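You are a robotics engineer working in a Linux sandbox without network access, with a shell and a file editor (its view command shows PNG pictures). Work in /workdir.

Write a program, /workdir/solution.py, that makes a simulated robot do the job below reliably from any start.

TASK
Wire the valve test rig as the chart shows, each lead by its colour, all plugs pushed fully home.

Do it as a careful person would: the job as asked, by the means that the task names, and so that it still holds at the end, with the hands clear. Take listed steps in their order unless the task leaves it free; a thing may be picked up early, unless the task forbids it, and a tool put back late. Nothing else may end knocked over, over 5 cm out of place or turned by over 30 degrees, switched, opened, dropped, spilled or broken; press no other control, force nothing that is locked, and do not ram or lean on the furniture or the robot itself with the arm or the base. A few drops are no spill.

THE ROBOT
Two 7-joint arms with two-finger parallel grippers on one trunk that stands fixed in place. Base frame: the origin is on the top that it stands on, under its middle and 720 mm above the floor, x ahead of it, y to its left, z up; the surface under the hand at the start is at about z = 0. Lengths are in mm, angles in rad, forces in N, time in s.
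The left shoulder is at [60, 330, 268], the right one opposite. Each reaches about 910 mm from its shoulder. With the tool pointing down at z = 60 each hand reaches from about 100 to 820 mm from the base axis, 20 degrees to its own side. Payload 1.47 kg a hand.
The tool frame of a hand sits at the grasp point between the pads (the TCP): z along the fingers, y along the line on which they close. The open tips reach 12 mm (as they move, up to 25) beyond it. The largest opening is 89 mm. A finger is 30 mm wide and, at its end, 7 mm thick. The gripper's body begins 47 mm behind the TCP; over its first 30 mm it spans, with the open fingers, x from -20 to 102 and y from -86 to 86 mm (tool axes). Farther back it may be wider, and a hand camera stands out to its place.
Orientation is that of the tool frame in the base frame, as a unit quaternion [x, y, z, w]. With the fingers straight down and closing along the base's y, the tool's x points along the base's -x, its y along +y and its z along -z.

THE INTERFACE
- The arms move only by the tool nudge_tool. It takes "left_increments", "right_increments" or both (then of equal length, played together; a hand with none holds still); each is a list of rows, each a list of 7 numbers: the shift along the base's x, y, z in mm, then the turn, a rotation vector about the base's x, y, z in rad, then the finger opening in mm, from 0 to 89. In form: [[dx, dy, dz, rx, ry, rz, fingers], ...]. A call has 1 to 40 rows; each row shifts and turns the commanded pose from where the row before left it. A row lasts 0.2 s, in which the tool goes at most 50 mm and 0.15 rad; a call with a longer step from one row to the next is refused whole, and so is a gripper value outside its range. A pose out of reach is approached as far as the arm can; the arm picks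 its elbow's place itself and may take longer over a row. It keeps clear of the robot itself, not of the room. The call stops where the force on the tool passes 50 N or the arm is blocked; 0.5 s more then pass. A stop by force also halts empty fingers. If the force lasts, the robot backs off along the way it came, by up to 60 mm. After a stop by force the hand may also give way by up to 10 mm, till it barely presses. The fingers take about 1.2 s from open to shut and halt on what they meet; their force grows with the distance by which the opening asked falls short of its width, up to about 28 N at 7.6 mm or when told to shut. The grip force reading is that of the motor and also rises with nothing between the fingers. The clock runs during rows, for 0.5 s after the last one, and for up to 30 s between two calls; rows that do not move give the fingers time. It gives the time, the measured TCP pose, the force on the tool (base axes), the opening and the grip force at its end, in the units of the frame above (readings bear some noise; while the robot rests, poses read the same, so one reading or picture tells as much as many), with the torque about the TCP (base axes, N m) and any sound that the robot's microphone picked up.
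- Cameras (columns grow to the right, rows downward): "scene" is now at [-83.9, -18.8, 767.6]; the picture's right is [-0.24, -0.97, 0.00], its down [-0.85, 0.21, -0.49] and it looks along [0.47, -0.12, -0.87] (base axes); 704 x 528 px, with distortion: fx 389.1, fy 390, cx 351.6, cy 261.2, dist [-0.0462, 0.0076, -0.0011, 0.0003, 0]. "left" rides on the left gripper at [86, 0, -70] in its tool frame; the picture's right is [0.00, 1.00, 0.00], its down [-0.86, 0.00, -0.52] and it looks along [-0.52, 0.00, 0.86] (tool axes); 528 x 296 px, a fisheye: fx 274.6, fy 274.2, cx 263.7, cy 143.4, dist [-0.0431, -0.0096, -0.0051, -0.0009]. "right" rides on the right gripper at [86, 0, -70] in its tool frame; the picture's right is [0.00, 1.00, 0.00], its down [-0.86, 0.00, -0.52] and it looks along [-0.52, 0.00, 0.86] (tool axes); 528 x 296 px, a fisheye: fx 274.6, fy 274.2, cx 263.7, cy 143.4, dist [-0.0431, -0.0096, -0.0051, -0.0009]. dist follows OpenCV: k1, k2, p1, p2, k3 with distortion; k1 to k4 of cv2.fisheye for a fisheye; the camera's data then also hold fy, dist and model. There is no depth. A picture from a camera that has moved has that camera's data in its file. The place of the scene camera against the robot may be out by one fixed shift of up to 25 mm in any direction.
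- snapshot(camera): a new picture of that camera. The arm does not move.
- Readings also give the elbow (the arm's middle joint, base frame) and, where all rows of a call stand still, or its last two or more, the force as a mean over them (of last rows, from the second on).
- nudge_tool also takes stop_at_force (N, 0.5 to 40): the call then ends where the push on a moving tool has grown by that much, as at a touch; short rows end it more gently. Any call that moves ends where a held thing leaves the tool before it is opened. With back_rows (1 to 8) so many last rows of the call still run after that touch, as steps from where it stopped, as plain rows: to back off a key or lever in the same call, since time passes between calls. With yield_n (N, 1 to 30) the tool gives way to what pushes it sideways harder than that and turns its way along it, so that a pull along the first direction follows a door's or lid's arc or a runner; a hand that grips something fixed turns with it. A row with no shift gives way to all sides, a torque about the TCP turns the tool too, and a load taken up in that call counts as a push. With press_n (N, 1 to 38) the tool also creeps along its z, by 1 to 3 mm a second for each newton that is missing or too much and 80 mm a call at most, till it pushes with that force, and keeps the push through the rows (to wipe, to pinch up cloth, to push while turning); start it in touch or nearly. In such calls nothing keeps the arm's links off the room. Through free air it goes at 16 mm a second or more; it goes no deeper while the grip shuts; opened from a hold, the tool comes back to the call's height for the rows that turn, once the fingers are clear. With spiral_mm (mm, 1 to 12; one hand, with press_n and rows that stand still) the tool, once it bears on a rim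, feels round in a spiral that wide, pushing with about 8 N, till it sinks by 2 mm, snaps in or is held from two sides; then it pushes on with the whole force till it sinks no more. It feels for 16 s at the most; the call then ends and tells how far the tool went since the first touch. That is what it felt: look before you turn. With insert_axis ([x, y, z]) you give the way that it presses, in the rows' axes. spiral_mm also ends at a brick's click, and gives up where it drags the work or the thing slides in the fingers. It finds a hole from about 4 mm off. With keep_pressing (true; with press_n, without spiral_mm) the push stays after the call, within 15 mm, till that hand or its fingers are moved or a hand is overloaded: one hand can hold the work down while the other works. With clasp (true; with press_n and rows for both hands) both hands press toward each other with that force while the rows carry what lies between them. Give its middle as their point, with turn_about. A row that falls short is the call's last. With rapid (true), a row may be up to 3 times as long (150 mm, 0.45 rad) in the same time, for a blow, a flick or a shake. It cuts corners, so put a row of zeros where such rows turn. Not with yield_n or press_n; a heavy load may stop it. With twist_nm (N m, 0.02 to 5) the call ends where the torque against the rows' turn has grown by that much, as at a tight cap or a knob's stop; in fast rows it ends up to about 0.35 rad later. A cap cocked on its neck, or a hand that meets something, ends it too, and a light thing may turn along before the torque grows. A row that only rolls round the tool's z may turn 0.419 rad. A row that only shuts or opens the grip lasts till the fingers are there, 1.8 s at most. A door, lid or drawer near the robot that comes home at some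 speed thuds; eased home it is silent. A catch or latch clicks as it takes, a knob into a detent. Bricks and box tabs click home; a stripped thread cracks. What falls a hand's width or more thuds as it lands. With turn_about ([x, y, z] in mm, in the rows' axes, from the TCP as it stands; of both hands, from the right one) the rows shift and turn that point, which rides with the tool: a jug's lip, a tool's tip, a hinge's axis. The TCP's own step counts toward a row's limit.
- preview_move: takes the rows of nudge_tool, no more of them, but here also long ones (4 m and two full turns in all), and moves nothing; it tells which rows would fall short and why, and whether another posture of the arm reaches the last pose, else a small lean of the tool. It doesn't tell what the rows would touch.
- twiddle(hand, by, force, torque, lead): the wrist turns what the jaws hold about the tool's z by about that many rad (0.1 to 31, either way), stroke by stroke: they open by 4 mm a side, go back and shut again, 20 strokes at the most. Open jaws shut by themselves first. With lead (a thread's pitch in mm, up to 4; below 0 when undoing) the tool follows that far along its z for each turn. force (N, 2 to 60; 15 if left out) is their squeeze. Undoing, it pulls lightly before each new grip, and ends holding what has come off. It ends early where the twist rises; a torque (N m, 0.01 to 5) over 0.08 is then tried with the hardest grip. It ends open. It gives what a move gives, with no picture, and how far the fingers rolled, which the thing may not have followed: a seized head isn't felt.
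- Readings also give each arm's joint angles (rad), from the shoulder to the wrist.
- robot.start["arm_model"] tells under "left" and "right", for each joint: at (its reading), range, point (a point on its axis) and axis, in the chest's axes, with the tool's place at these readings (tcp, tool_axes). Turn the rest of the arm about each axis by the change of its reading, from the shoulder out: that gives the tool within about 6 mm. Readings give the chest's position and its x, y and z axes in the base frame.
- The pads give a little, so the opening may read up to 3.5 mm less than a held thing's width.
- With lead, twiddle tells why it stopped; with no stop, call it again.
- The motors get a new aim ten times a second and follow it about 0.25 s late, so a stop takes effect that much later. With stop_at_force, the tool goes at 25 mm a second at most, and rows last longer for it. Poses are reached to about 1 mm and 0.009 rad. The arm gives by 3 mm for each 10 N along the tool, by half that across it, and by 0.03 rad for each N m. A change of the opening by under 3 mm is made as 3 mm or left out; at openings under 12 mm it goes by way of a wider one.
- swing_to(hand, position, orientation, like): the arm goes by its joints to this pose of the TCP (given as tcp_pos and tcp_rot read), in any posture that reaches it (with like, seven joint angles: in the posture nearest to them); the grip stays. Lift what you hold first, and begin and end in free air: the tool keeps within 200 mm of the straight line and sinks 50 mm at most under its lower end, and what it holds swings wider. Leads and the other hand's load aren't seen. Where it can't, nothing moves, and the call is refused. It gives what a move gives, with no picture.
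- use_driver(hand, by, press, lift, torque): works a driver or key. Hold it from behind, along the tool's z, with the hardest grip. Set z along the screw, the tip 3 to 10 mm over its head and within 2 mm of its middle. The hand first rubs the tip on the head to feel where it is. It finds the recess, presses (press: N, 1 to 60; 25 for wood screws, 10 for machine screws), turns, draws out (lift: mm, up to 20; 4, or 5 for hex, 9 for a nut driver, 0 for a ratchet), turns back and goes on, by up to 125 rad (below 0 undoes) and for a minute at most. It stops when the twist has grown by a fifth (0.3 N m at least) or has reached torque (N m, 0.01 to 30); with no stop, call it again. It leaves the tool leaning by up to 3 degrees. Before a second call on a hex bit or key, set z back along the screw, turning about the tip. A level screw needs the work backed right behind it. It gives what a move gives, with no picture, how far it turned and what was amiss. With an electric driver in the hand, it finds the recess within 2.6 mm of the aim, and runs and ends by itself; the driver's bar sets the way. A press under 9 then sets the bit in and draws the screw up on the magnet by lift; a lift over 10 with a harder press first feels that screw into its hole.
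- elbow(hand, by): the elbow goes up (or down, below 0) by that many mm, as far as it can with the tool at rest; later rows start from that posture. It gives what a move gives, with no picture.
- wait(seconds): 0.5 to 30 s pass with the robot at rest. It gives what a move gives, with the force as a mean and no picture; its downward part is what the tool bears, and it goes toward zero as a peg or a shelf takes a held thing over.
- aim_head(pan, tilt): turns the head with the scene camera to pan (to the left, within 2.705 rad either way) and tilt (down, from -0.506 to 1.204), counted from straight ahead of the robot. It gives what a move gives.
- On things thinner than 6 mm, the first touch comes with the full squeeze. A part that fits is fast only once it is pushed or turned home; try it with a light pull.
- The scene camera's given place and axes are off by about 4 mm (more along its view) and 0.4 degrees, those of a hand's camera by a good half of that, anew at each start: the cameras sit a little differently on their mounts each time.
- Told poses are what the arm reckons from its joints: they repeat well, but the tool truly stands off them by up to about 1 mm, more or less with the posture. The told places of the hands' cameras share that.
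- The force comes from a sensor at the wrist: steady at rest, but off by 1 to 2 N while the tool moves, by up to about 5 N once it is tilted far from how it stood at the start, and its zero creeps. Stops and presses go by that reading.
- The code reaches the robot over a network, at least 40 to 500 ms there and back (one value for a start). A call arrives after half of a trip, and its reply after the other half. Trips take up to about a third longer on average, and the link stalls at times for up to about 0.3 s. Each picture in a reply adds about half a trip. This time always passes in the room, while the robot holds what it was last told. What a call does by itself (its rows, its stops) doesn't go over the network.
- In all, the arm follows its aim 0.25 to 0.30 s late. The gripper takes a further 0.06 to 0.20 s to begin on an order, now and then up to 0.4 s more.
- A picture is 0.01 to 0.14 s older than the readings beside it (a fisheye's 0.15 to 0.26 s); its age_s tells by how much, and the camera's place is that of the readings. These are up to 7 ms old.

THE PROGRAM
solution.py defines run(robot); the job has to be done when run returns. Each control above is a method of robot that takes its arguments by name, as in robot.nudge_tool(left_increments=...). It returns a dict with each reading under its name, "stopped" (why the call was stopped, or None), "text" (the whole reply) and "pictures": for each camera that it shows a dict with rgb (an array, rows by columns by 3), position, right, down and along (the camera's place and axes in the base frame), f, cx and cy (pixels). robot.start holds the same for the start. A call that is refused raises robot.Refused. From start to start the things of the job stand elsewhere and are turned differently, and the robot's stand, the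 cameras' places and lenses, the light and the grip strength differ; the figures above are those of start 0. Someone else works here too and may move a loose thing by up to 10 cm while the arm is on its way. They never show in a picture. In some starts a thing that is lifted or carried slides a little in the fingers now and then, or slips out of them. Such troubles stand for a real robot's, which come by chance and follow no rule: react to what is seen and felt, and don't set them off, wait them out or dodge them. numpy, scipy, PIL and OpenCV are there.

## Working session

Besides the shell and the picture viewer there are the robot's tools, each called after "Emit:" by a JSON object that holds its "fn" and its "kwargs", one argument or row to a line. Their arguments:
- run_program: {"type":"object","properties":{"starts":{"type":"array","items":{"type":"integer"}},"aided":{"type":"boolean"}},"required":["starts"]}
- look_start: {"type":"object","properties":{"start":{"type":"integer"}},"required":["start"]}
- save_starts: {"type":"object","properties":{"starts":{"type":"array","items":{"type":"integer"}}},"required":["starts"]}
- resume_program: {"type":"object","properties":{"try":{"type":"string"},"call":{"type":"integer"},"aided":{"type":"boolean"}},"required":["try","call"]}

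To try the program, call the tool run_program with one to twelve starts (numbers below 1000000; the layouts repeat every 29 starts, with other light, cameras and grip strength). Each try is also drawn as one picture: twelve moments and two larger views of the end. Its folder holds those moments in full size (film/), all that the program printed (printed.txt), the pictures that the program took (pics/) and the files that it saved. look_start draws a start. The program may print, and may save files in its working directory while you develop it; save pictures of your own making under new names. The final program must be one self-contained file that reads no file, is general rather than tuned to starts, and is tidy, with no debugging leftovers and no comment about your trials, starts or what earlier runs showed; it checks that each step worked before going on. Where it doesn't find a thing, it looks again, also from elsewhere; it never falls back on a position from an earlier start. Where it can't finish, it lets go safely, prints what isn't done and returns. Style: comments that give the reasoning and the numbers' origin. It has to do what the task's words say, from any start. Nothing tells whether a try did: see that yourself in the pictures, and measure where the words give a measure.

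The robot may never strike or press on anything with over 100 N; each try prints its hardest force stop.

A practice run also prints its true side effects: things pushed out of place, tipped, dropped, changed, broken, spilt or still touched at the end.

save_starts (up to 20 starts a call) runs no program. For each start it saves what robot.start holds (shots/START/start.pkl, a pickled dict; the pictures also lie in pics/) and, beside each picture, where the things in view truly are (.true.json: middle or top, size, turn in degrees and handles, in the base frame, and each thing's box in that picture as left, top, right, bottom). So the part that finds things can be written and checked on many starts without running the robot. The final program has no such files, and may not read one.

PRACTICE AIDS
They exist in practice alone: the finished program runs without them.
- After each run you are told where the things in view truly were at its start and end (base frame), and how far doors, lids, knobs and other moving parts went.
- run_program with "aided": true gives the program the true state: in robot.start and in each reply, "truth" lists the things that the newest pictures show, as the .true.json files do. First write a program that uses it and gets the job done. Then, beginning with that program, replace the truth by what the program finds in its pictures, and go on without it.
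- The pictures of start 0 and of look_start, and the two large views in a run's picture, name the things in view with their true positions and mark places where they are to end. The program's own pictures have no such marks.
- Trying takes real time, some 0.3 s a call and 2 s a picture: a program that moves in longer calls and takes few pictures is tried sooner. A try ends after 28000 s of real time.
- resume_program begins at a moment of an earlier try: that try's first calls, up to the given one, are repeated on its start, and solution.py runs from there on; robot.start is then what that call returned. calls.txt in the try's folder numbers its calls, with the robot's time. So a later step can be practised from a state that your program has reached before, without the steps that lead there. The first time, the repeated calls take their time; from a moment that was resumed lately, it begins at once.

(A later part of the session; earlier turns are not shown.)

View /workdir/v/m0.png

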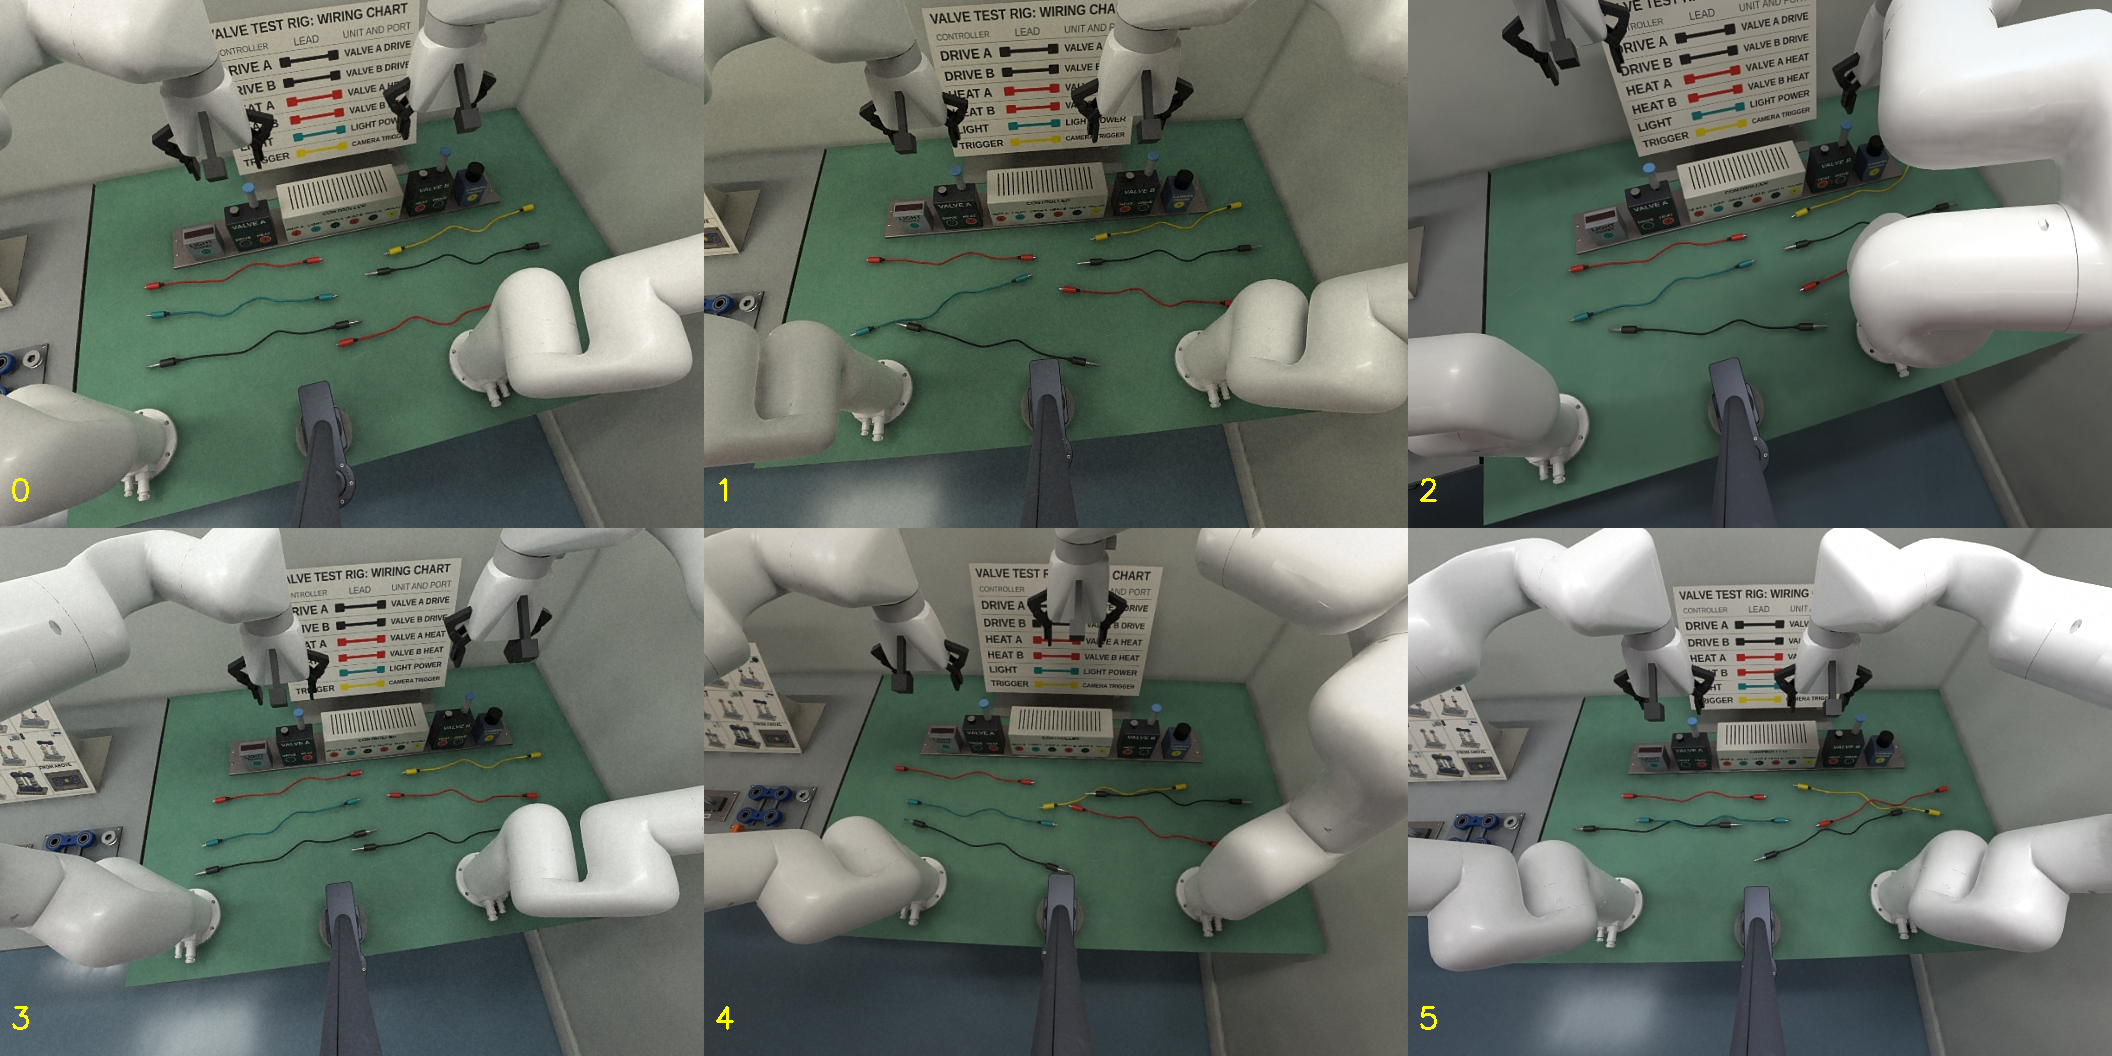

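View /workdir/v/z1.png

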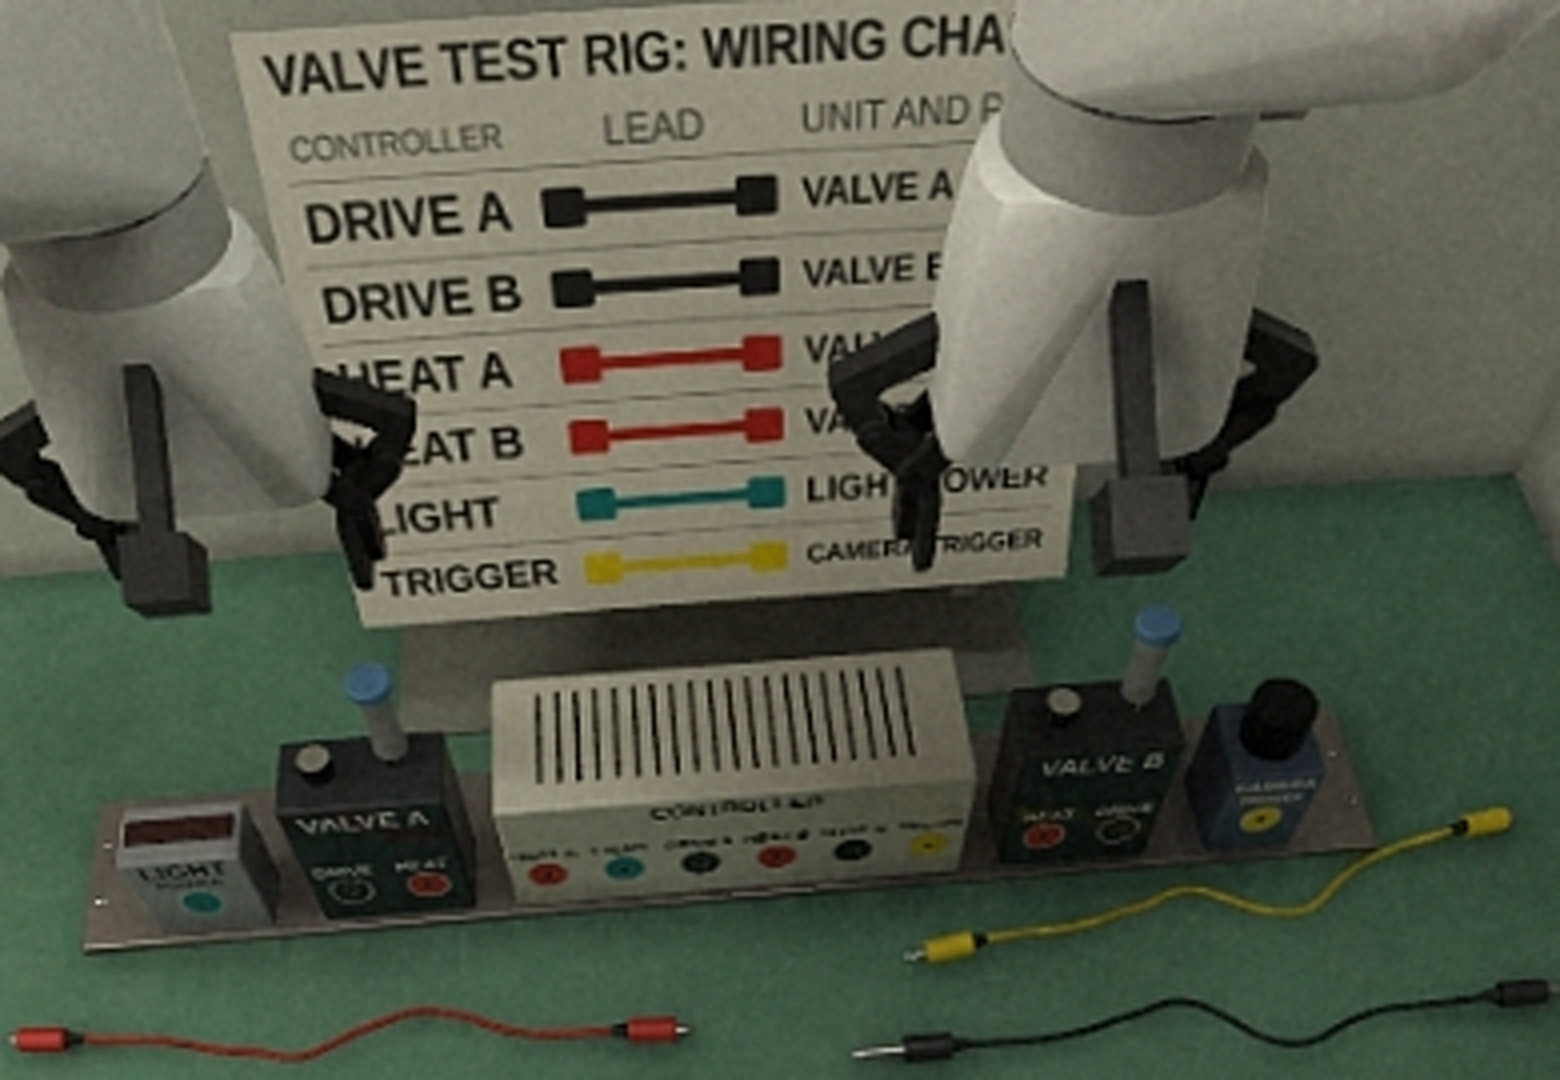

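View /workdir/v/m1.png

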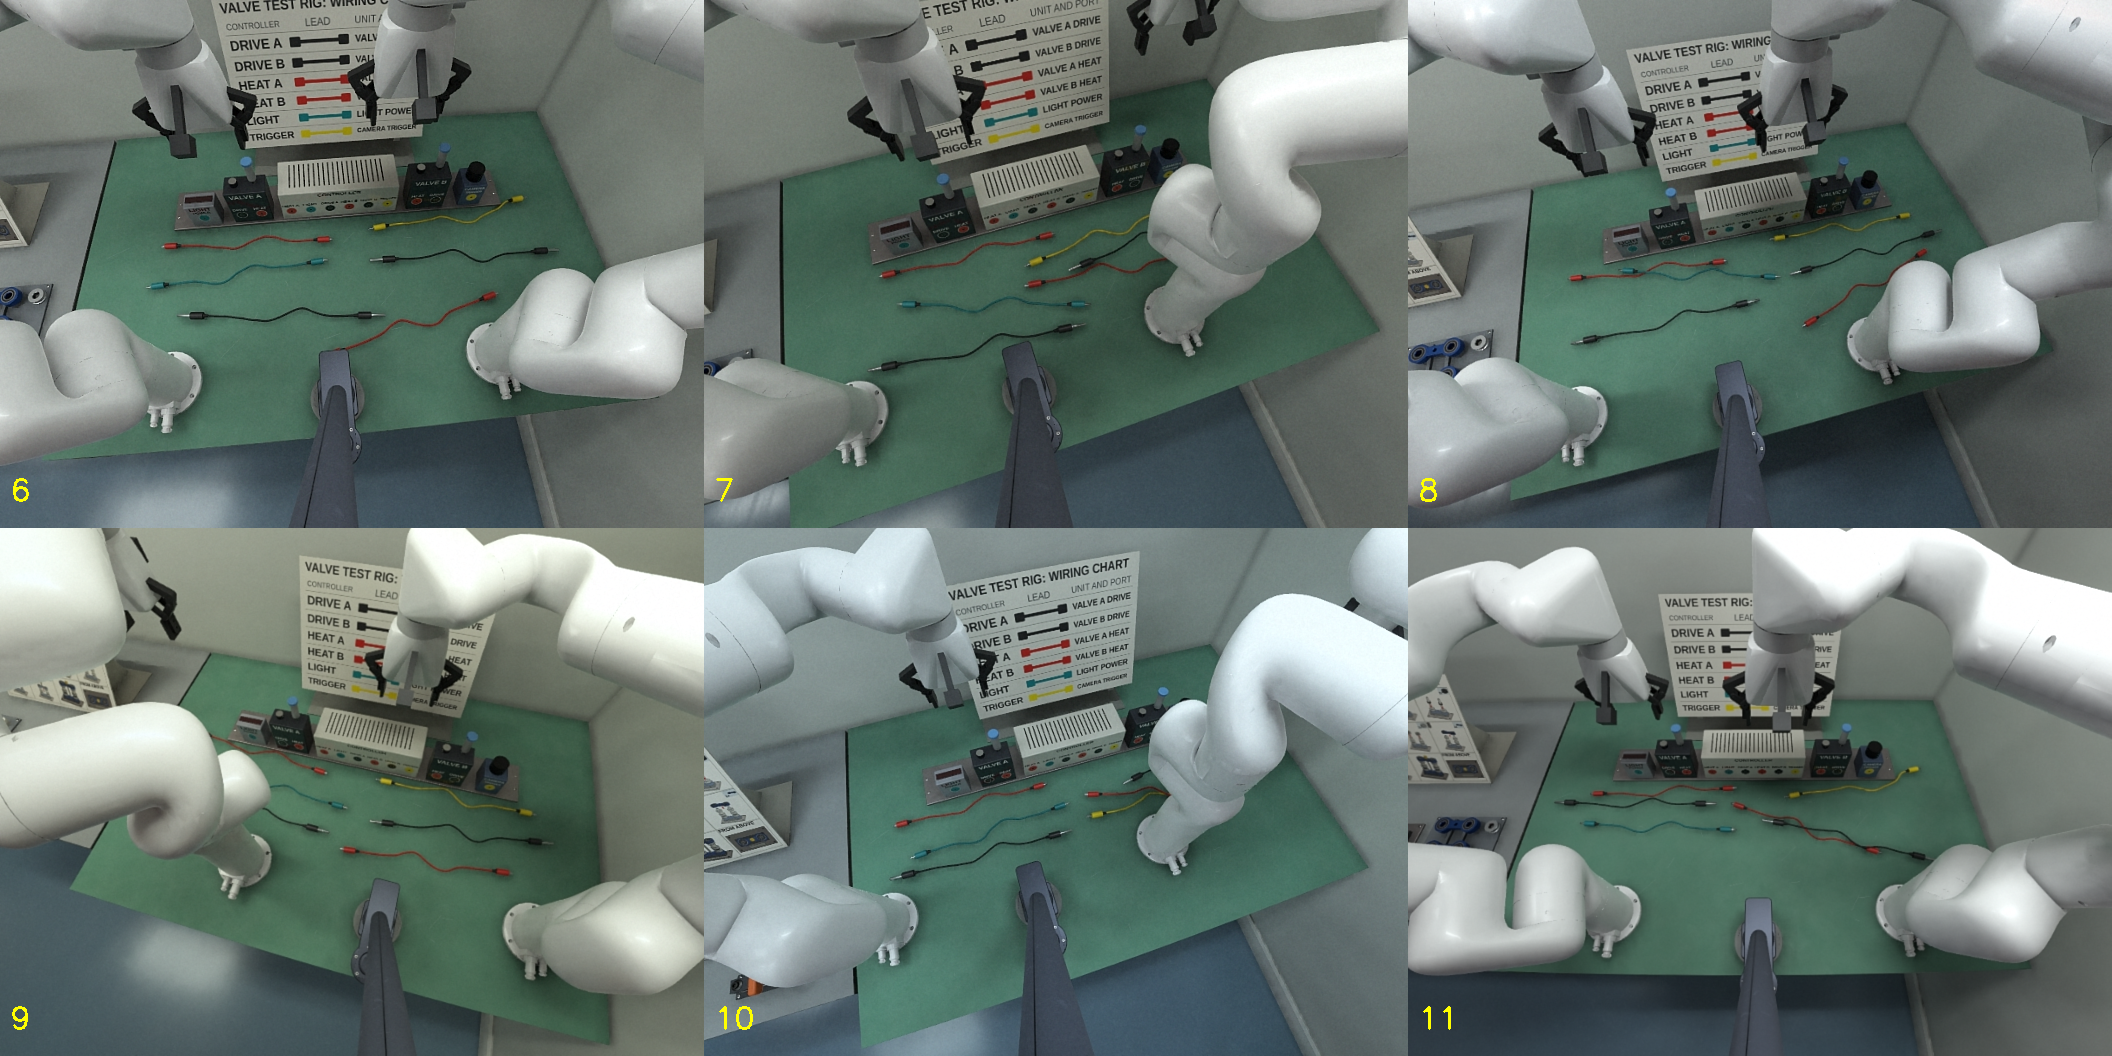

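View /workdir/v/m2.png

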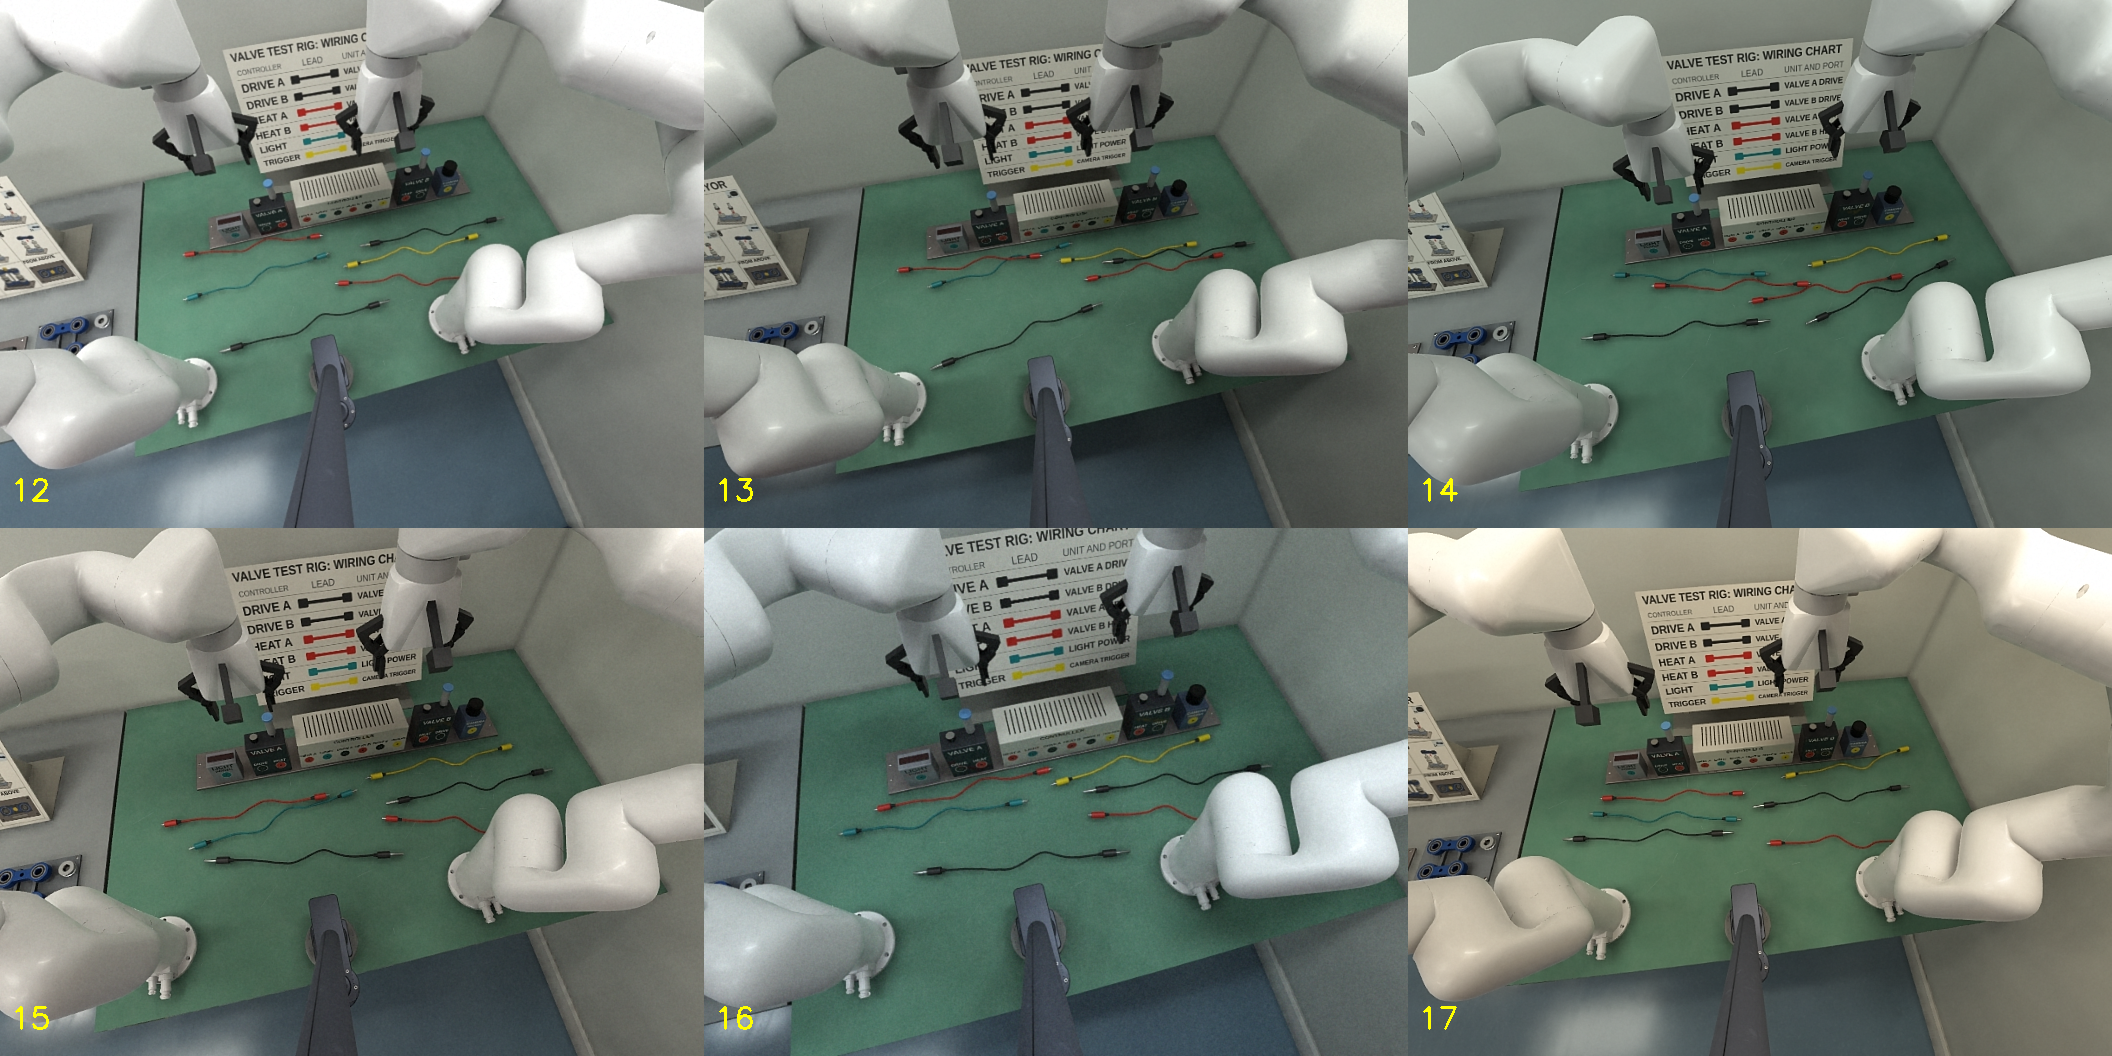

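```bash
cd /workdir; cat > cam.py <<'EOF'
import numpy as np, cv2, pickle, json
def project(p, P):
    P=np.asarray(P,float); d=P-np.asarray(p['position'])
    x=d@np.asarray(p['right']); y=d@np.asarray(p['down']); z=d@np.asarray(p['along'])
    k=np.asarray(p['dist'])
    if p['model']=='fisheye':
        r=np.hypot(x,y); th=np.arctan2(r,z); t2=th*th
        td=th*(1+t2*(k[0]+t2*(k[1]+t2*(k[2]+t2*k[3]))))
        s=td/np.maximum(r,1e-9); u=x*s; v=y*s
        bad=th>1.3
    else:
        a=x/z;b=y/z;r2=a*a+b*b; s=1+r2*(k[0]+r2*(k[1]+r2*k[4]))
        u=a*s+2*k[2]*a*b+k[3]*(r2+2*a*a); v=b*s+k[2]*(r2+2*b*b)+2*k[3]*a*b
        bad=(z<=0)|(r2>2.5)
    U=np.stack([u*p['f']+p['cx'],v*p['fy']+p['cy']],-1)
    U[bad]=-1000
    return U
def plane(p,o,ex,ey,nx,ny,res,interp=cv2.INTER_CUBIC):
    i,j=np.meshgrid(np.arange(nx),np.arange(ny))
    P=np.asarray(o,float)+i[...,None]*res*np.asarray(ex,float)+j[...,None]*res*np.asarray(ey,float)
    U=project(p,P).astype(np.float32)
    return cv2.remap(p['rgb'],U[...,0],U[...,1],interp)
def load(path):
    p=json.load(open(path.replace('.png','.json'))); p['rgb']=cv2.imread(path)[...,::-1].copy()
    for k in ('position','right','down','along','dist'): p[k]=np.array(p[k],float)
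    return p
EOF
python3 -c "
from cam import *
ims=[]
for s in range(30):
    p=load(f'shots/{s}/pics/000_scene.png')
    im=plane(p,[650,550,5],[0,-1,0],[-1,0,0],400,220,3)[...,::-1].copy()
    for x in range(100,700,100): cv2.line(im,(0,(650-x)//3),(8,(650-x)//3),(255,255,255))
    cv2.putText(im,str(s),(10,210),0,0.7,(0,255,255),2)
    ims.append(im)
cv2.imwrite('v/top.png',np.vstack([np.hstack(ims[i*5:i*5+5]) for i in range(6)]))
import json
for s in range(30):
    T={}
    for c in ('scene','left','right'):
        for t in json.load(open(f'shots/{s}/pics/000_{c}.true.json'))['things']:
            T[(t['name'],tuple(t['centre']))]=t
    print(s,' '.join(f'{n[:3]}{[int(x) for x in c]}'.replace(' ','') for (n,c) in sorted(T) if 'plug' in n), set(n for n,c in T if 'plug' not in n and 'lead' not in n))
"
```

```text
0 bla[197,-89,8] bla[203,288,8] bla[277,-563,8] bla[298,-186,8] red[160,-78,7] red[166,-435,7] red[364,-50,7] red[384,306,7] tea[268,-60,7] tea[313,298,7] set()
1 bla[81,-80,8] bla[190,281,8] bla[305,-127,8] bla[308,-504,8] red[176,-418,7] red[243,-68,7] red[332,21,7] red[359,376,7] tea[187,383,7] tea[281,34,7] set()
2 bla[114,-185,8] bla[213,179,8] bla[300,-219,8] bla[303,-596,8] red[199,-211,7] red[248,-564,7] red[359,-96,7] red[380,260,7] tea[264,263,7] tea[289,-97,7] set()
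3 bla[160,299,8] bla[170,-72,8] bla[173,-449,8] bla[208,-75,8] red[253,-523,7] red[300,-170,7] red[345,278,7] red[379,-76,7] tea[229,295,7] tea[297,-60,7] set()
4 bla[108,12,8] bla[210,375,8] bla[299,-465,8] bla[309,-88,8] red[178,-382,7] red[267,-37,7] red[338,101,7] red[369,456,7] tea[222,38,7] tea[269,396,7] set()
5 bla[167,-27,8] bla[252,444,8] bla[254,68,8] bla[279,-387,8] red[252,-180,7] red[334,-11,7] red[344,-524,7] red[347,345,7] tea[264,-67,7] tea[273,294,7] set()
6 bla[165,-79,8] bla[198,296,8] bla[281,-505,8] bla[293,-128,8] red[92,1,7] red[183,-344,7] red[359,7,7] red[374,363,7] tea[275,382,7] tea[303,22,7] set()
7 bla[99,-113,8] bla[133,262,8] bla[225,-184,8] bla[268,-559,8] red[178,-427,7] red[213,-72,7] red[319,-129,7] red[333,227,7] tea[141,-148,7] tea[250,197,7] set()
8 bla[223,308,8] bla[227,-69,8] bla[278,-226,8] bla[304,-602,8] red[146,-205,7] red[253,-545,7] red[354,-26,7] red[393,329,7] tea[281,-144,7] tea[383,202,7] set()
9 bla[174,189,8] bla[183,566,8] bla[230,34,8] bla[272,-341,8] red[144,97,7] red[178,-258,7] red[332,228,7] red[370,582,7] tea[248,153,7] tea[264,514,7] set()
10 bla[145,-90,8] bla[154,287,8] bla[233,-326,8] bla[308,-695,8] red[136,-554,7] red[222,-208,7] red[286,-79,7] red[286,278,7] tea[193,244,7] tea[215,-117,7] set()
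11 bla[190,-406,8] bla[288,-42,8] bla[342,144,8] bla[346,521,8] red[210,-283,7] red[336,51,7] red[375,439,7] red[390,83,7] tea[268,81,7] tea[284,442,7] set()
12 bla[123,222,8] bla[143,-154,8] bla[306,-563,8] bla[318,-187,8] red[152,-431,7] red[222,-82,7] red[383,-37,7] red[416,318,7] tea[283,315,7] tea[316,-44,7] set()
13 bla[123,223,8] bla[194,-147,8] bla[291,-618,8] bla[310,-242,8] red[272,-528,7] red[272,-171,7] red[369,-33,7] red[396,322,7] tea[335,237,7] tea[388,-120,7] set()
14 bla[187,-198,8] bla[204,-52,8] bla[228,324,8] bla[278,-563,8] red[258,-64,7] red[262,-421,7] red[283,-182,7] red[339,170,7] tea[329,-84,7] tea[386,273,7] set()
15 bla[157,-157,8] bla[223,214,8] bla[281,-219,8] bla[284,-596,8] red[135,-529,7] red[240,-188,7] red[334,-35,7] red[339,322,7] tea[269,256,7] tea[328,-100,7] set()
16 bla[121,-185,8] bla[172,188,8] bla[234,-568,8] bla[268,-193,8] red[136,-525,7] red[210,-177,7] red[337,271,7] red[343,-86,7] tea[280,-13,7] tea[296,347,7] set()
17 bla[231,45,8] bla[259,421,8] bla[297,-78,8] bla[306,-455,8] red[152,-445,7] red[189,-91,7] red[343,-7,7] red[370,348,7] tea[268,14,7] tea[325,371,7] set()
18 bla[125,249,8] bla[164,-126,8] bla[310,-184,8] bla[325,-561,8] red[169,-224,7] red[263,-568,7] red[361,-22,7] red[458,321,7] tea[350,-92,7] tea[385,267,7] set()
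19 bla[80,-233,8] bla[155,136,8] bla[236,-629,8] bla[268,-253,8] red[174,-504,7] red[203,-149,7] red[340,128,7] red[342,-228,7] tea[286,-53,7] tea[363,300,7] set()
20 bla[173,-489,8] bla[182,-102,8] bla[230,271,8] bla[297,-146,8] red[236,-131,7] red[269,-480,7] red[385,0,7] red[410,356,7] tea[291,-31,7] tea[310,330,7] set()
21 bla[112,-57,8] bla[228,302,8] bla[269,-490,8] bla[279,-113,8] red[184,-390,7] red[204,-34,7] red[375,321,7] red[388,-35,7] tea[313,42,7] tea[387,395,7] set()
22 bla[150,-60,8] bla[166,-374,8] bla[182,316,8] bla[193,2,8] red[194,-92,7] red[215,-448,7] red[370,344,7] red[393,-12,7] tea[374,462,7] tea[376,105,7] set()
23 bla[133,-179,8] bla[188,194,8] bla[237,-655,8] bla[253,-278,8] red[205,-552,7] red[212,-195,7] red[297,-112,7] red[306,244,7] tea[228,254,7] tea[241,-106,7] set()
24 bla[158,331,8] bla[192,-517,8] bla[242,-36,8] bla[290,-152,8] red[216,-199,7] red[244,-553,7] red[370,369,7] red[374,21,7] tea[323,36,7] tea[412,385,7] set()
25 bla[227,-34,8] bla[253,342,8] bla[295,-548,8] bla[318,-172,8] red[321,-270,7] red[356,-43,7] red[367,313,7] red[416,-613,7] tea[179,224,7] tea[266,-126,7] set()
26 bla[137,-103,8] bla[165,-399,8] bla[181,272,8] bla[182,-22,8] red[99,22,7] red[198,-320,7] red[342,-9,7] red[386,345,7] tea[251,406,7] tea[293,47,7] set()
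27 bla[197,-34,8] bla[247,340,8] bla[301,-522,8] bla[311,-146,8] red[107,21,7] red[160,-332,7] red[342,13,7] red[369,361,7] tea[334,87,7] tea[411,439,7] set()
28 bla[116,192,8] bla[181,-179,8] bla[281,-225,8] bla[297,-602,8] red[224,-522,7] red[321,-179,7] red[343,233,7] red[388,-120,7] tea[340,-31,7] tea[424,318,7] set()
29 bla[197,-89,8] bla[203,288,8] bla[277,-563,8] bla[298,-186,8] red[160,-78,7] red[166,-435,7] red[364,-50,7] red[384,306,7] tea[268,-60,7] tea[313,298,7] set()
```

View /workdir/v/top.png

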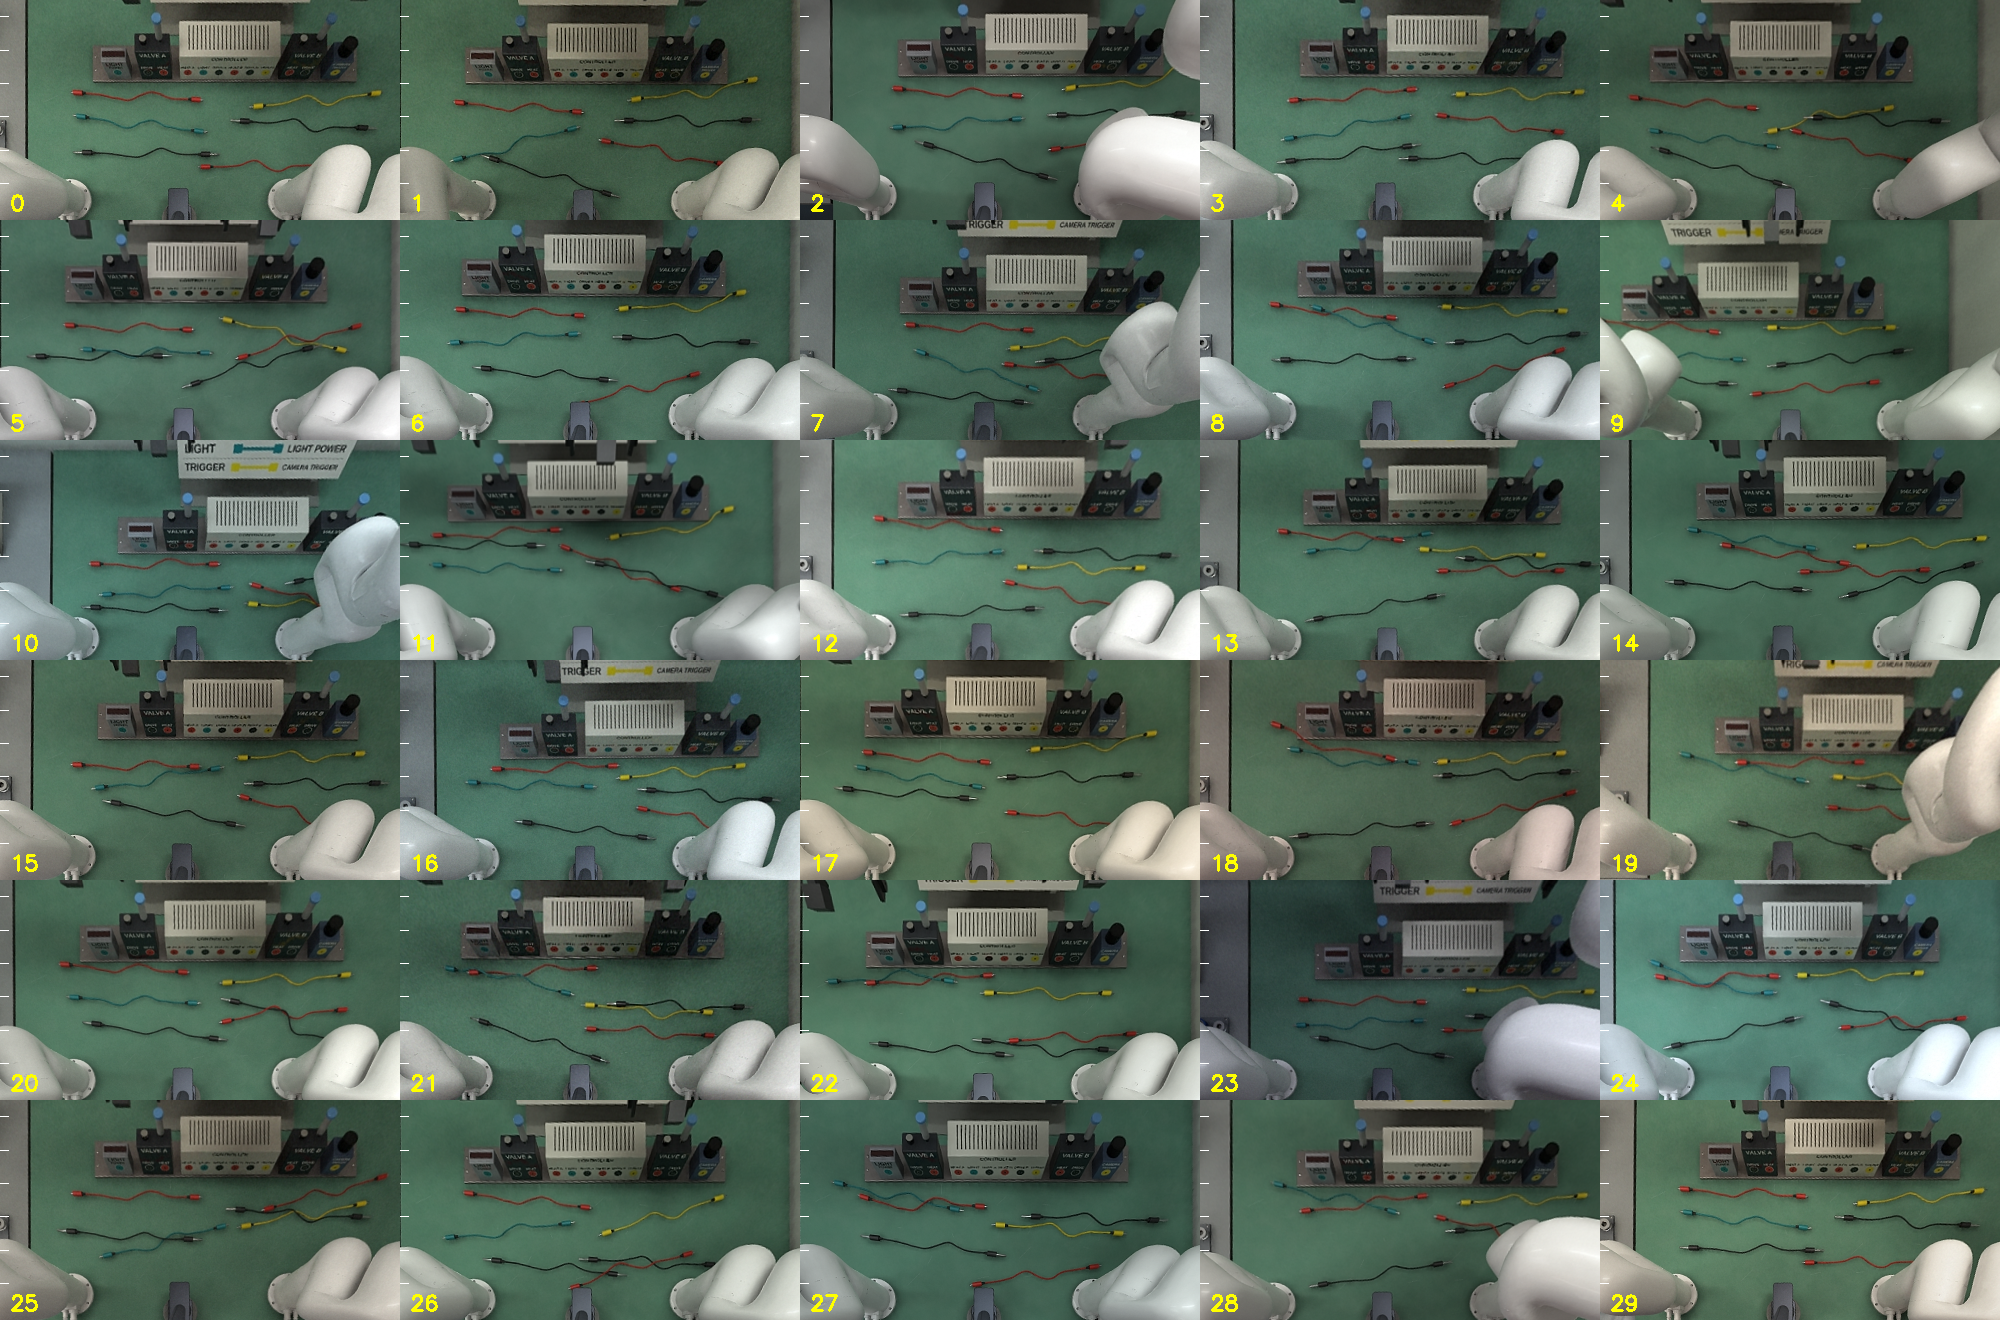

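```bash
cd /workdir; cat > solution.py <<'EOF'
import numpy as np, time
from scipy.spatial.transform import Rotation as Rot
def pose(yaw,tilt):
    return Rot.from_euler('z',yaw,degrees=True)*Rot.from_euler('y',-tilt,degrees=True)*Rot.from_quat([0,1,0,0])
def run(robot):
    st={'r':robot.start}
    def move(h,p,R,op,**kw):
        r=st['r']; p0=np.array(r[h+'_tcp_pos']); R0=Rot.from_quat(r[h+'_tcp_rot'])
        d=np.array(p,float)-p0; w=(R*R0.inv()).as_rotvec()
        n=int(max(1,np.ceil(np.linalg.norm(d)/40),np.ceil(np.linalg.norm(w)/0.13)))
        rows=[list(d/n)+list(w/n)+[op]]*n
        r=robot.nudge_tool(**{h+'_increments':rows},**kw); st['r']=r
        print('move',h,p,'->',r[h+'_tcp_pos'],r[h+'_tcp_rot'],r['stopped'],list(r['pictures']),r['time'],r[h+'_joint angles'])
        return r
    r=move('right',[330,-480,300],pose(0,0),89)
    print(r['text']); print(r.keys())
    r=robot.snapshot(camera='scene'); print(r['text'],r.keys())
    move('left',[330,200,200],pose(0,0),89)
    for y in (220,140,60,-20,-100):
        move('left',[385,y,70],pose(0,20),89)
        robot.snapshot(camera='left')
    move('left',[385,0,100],pose(0,0),89)
    robot.snapshot(camera='left')
    move('left',[250,300,200],pose(0,0),89)
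    for y in (-380,-300,-220,-140):
        move('right',[385,y,70],pose(0,20),89)
        robot.snapshot(camera='right')
    robot.snapshot(camera='scene')
    move('right',[330,-186,70],pose(90,0),89)
    robot.snapshot(camera='right')
    move('right',[298,-186,50],pose(90,20),30)
    robot.snapshot(camera='right')
    robot.snapshot(camera='scene')
    move('right',[346,-240,50],pose(90,20),30)
    robot.snapshot(camera='right')
    move('right',[364,-50,50],pose(0,0),30)
    robot.snapshot(camera='right')
    move('right',[268,-60,50],pose(0,0),30)
    robot.snapshot(camera='right')
EOF
```

```text
(no output)
```

Emit:
{"fn": "run_program", "kwargs": {
  "starts": [0],
  "aided": true
}}

```text
start 0: the program ran to its end; ended at 35 s after 36 calls; force stops 0; side effects: none; picture: runs/004_start0/film.png
truly, at the start (base frame, mm): black lead middle [288.0, -375.0, 3.0]; black plug middle [298.0, -186.0, 8.0], turned 7.0 degrees; black plug middle [277.0, -563.0, 8.0], turned 39.0 degrees; black lead middle [202.0, 99.0, 3.0]; black plug middle [197.0, -89.0, 8.0], turned 163.0 degrees; black plug middle [203.0, 288.0, 8.0], turned 171.0 degrees; red lead middle [375.0, 128.0, 3.0]; red plug middle [364.0, -50.0, 7.0], turned 171.0 degrees; red plug middle [384.0, 306.0, 7.0], turned 162.0 degrees; red lead middle [164.0, -257.0, 3.0]; red plug middle [160.0, -78.0, 7.0], turned 56.0 degrees; red plug middle [166.0, -435.0, 7.0], turned 41.0 degrees; teal lead middle [291.0, 119.0, 3.0]; teal plug middle [268.0, -60.0, 7.0], turned 11.0 degrees; teal plug middle [313.0, 298.0, 7.0], turned 167.0 degrees; yellow lead middle [363.0, -415.0, 3.0]
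truly, at the end (base frame, mm): black lead middle [288.0, -375.0, 3.0]; black plug middle [298.0, -186.0, 8.0], turned 7.0 degrees; black lead middle [202.0, 99.0, 3.0]; black plug middle [197.0, -89.0, 8.0], turned 163.0 degrees; black plug middle [203.0, 288.0, 8.0], turned 171.0 degrees; red lead middle [375.0, 128.0, 3.0]; red plug middle [364.0, -50.0, 7.0], turned 171.0 degrees; red plug middle [384.0, 306.0, 7.0], turned 162.0 degrees; red lead middle [164.0, -257.0, 3.0]; red plug middle [160.0, -78.0, 7.0], turned 56.0 degrees; teal lead middle [291.0, 119.0, 3.0]; teal plug middle [268.0, -60.0, 7.0], turned 11.0 degrees; teal plug middle [313.0, 298.0, 7.0], turned 167.0 degrees; yellow lead middle [363.0, -415.0, 3.0]; yellow plug middle [343.0, -235.0, 7.0], turned 16.0 degrees; belt pulley middle [271.0, 547.0, 13.0], turned -90.0 degrees
['stopped', 'text', 'taken', 'truth', 'pictures'])
move left [330, 200, 200] -> [330.2, 200.4, 200.0] [0.0, 1.0, -0.001, 0.0] None [] 3.9 [0.49, -0.572, -0.04, 2.642, -0.023, 1.07, -2.674]
move left [385, 220, 70] -> [385.2, 219.3, 69.9] [0.002, 0.985, 0.002, 0.173] None [] 5.3 [0.075, -0.215, 0.204, 2.93, -0.565, 0.105, -2.309]
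move left [385, 140, 70] -> [385.3, 140.8, 69.6] [-0.004, 0.985, -0.002, 0.174] None [] 7.4 [0.056, -0.108, 0.452, 2.786, -0.682, 0.188, -1.969]
move left [385, 60, 70] -> [384.6, 59.5, 70.3] [0.002, 0.985, 0.002, 0.174] None [] 8.8 [0.129, 0.054, 0.578, 2.578, -0.817, 0.354, -1.693]
move left [385, -20, 70] -> [384.1, -19.5, 69.4] [0.001, 0.985, 0.001, 0.173] None [] 10.2 [0.208, 0.258, 0.667, 2.344, -0.913, 0.534, -1.518]
move left [385, -100, 70] -> [385.3, -100.5, 70.6] [0.0, 0.985, -0.001, 0.172] None [] 12.5 [0.375, 0.461, 0.658, 2.077, -0.942, 0.707, -1.447]
move left [385, 0, 100] -> [385.2, -0.2, 100.1] [0.0, 1.0, -0.002, 0.004] None [] 13.9 [-0.12, 0.269, 0.932, 2.238, -0.319, 0.761, -2.115]
move left [250, 300, 200] -> [251.1, 300.6, 200.7] [0.001, 1.0, 0.002, 0.0] None [] 17.4 [0.286, -1.087, -0.108, 2.887, -0.101, 1.34, -2.885]
move right [385, -380, 70] -> [385.7, -379.2, 69.5] [-0.002, 0.985, -0.002, 0.174] None [] 19.4 [0.976, -1.318, -1.477, 2.878, -1.67, 1.096, -2.351]
move right [385, -300, 70] -> [384.4, -300.3, 70.6] [0.002, 0.985, 0.001, 0.175] None [] 20.7 [1.255, -1.278, -1.431, 2.894, -1.686, 1.145, -2.03]
move right [385, -220, 70] -> [385.5, -219.9, 69.4] [0.001, 0.985, 0.001, 0.175] None [] 22.2 [1.637, -1.206, -1.424, 2.82, -1.679, 1.196, -1.714]
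move right [385, -140, 70] -> [384.9, -139.9, 70.4] [0.001, 0.985, -0.003, 0.17] None [] 23.6 [2.03, -1.134, -1.457, 2.676, -1.63, 1.246, -1.484]
move right [330, -186, 70] -> [337.7, -179.5, 70.3] [-0.63, 0.776, 0.003, 0.026] None [] 27.0 [1.89, -1.597, -1.4, 2.693, -1.459, 1.627, -3.061]
move right [298, -186, 50] -> [336.2, -179.7, 69.0] [-0.632, 0.775, 0.007, 0.026] None [] 28.6 [1.93, -1.855, -1.381, 2.693, -1.553, 1.862, -3.056]
move right [346, -240, 50] -> [336.2, -179.6, 69.0] [-0.632, 0.775, 0.007, 0.026] None [] 29.9 [1.93, -1.855, -1.381, 2.693, -1.553, 1.862, -3.056]
move right [364, -50, 50] -> [362.9, -50.9, 50.5] [-0.001, 1.0, -0.002, 0.003] None [] 33.0 [2.471, -1.632, -1.468, 2.334, -1.548, 1.691, -1.484]
move right [268, -60, 50] -> [267.8, -59.1, 50.1] [0.001, 1.0, 0.0, 0.0] None [] 34.4 [2.438, -1.642, -1.464, 2.574, -1.518, 1.688, -1.267]
```

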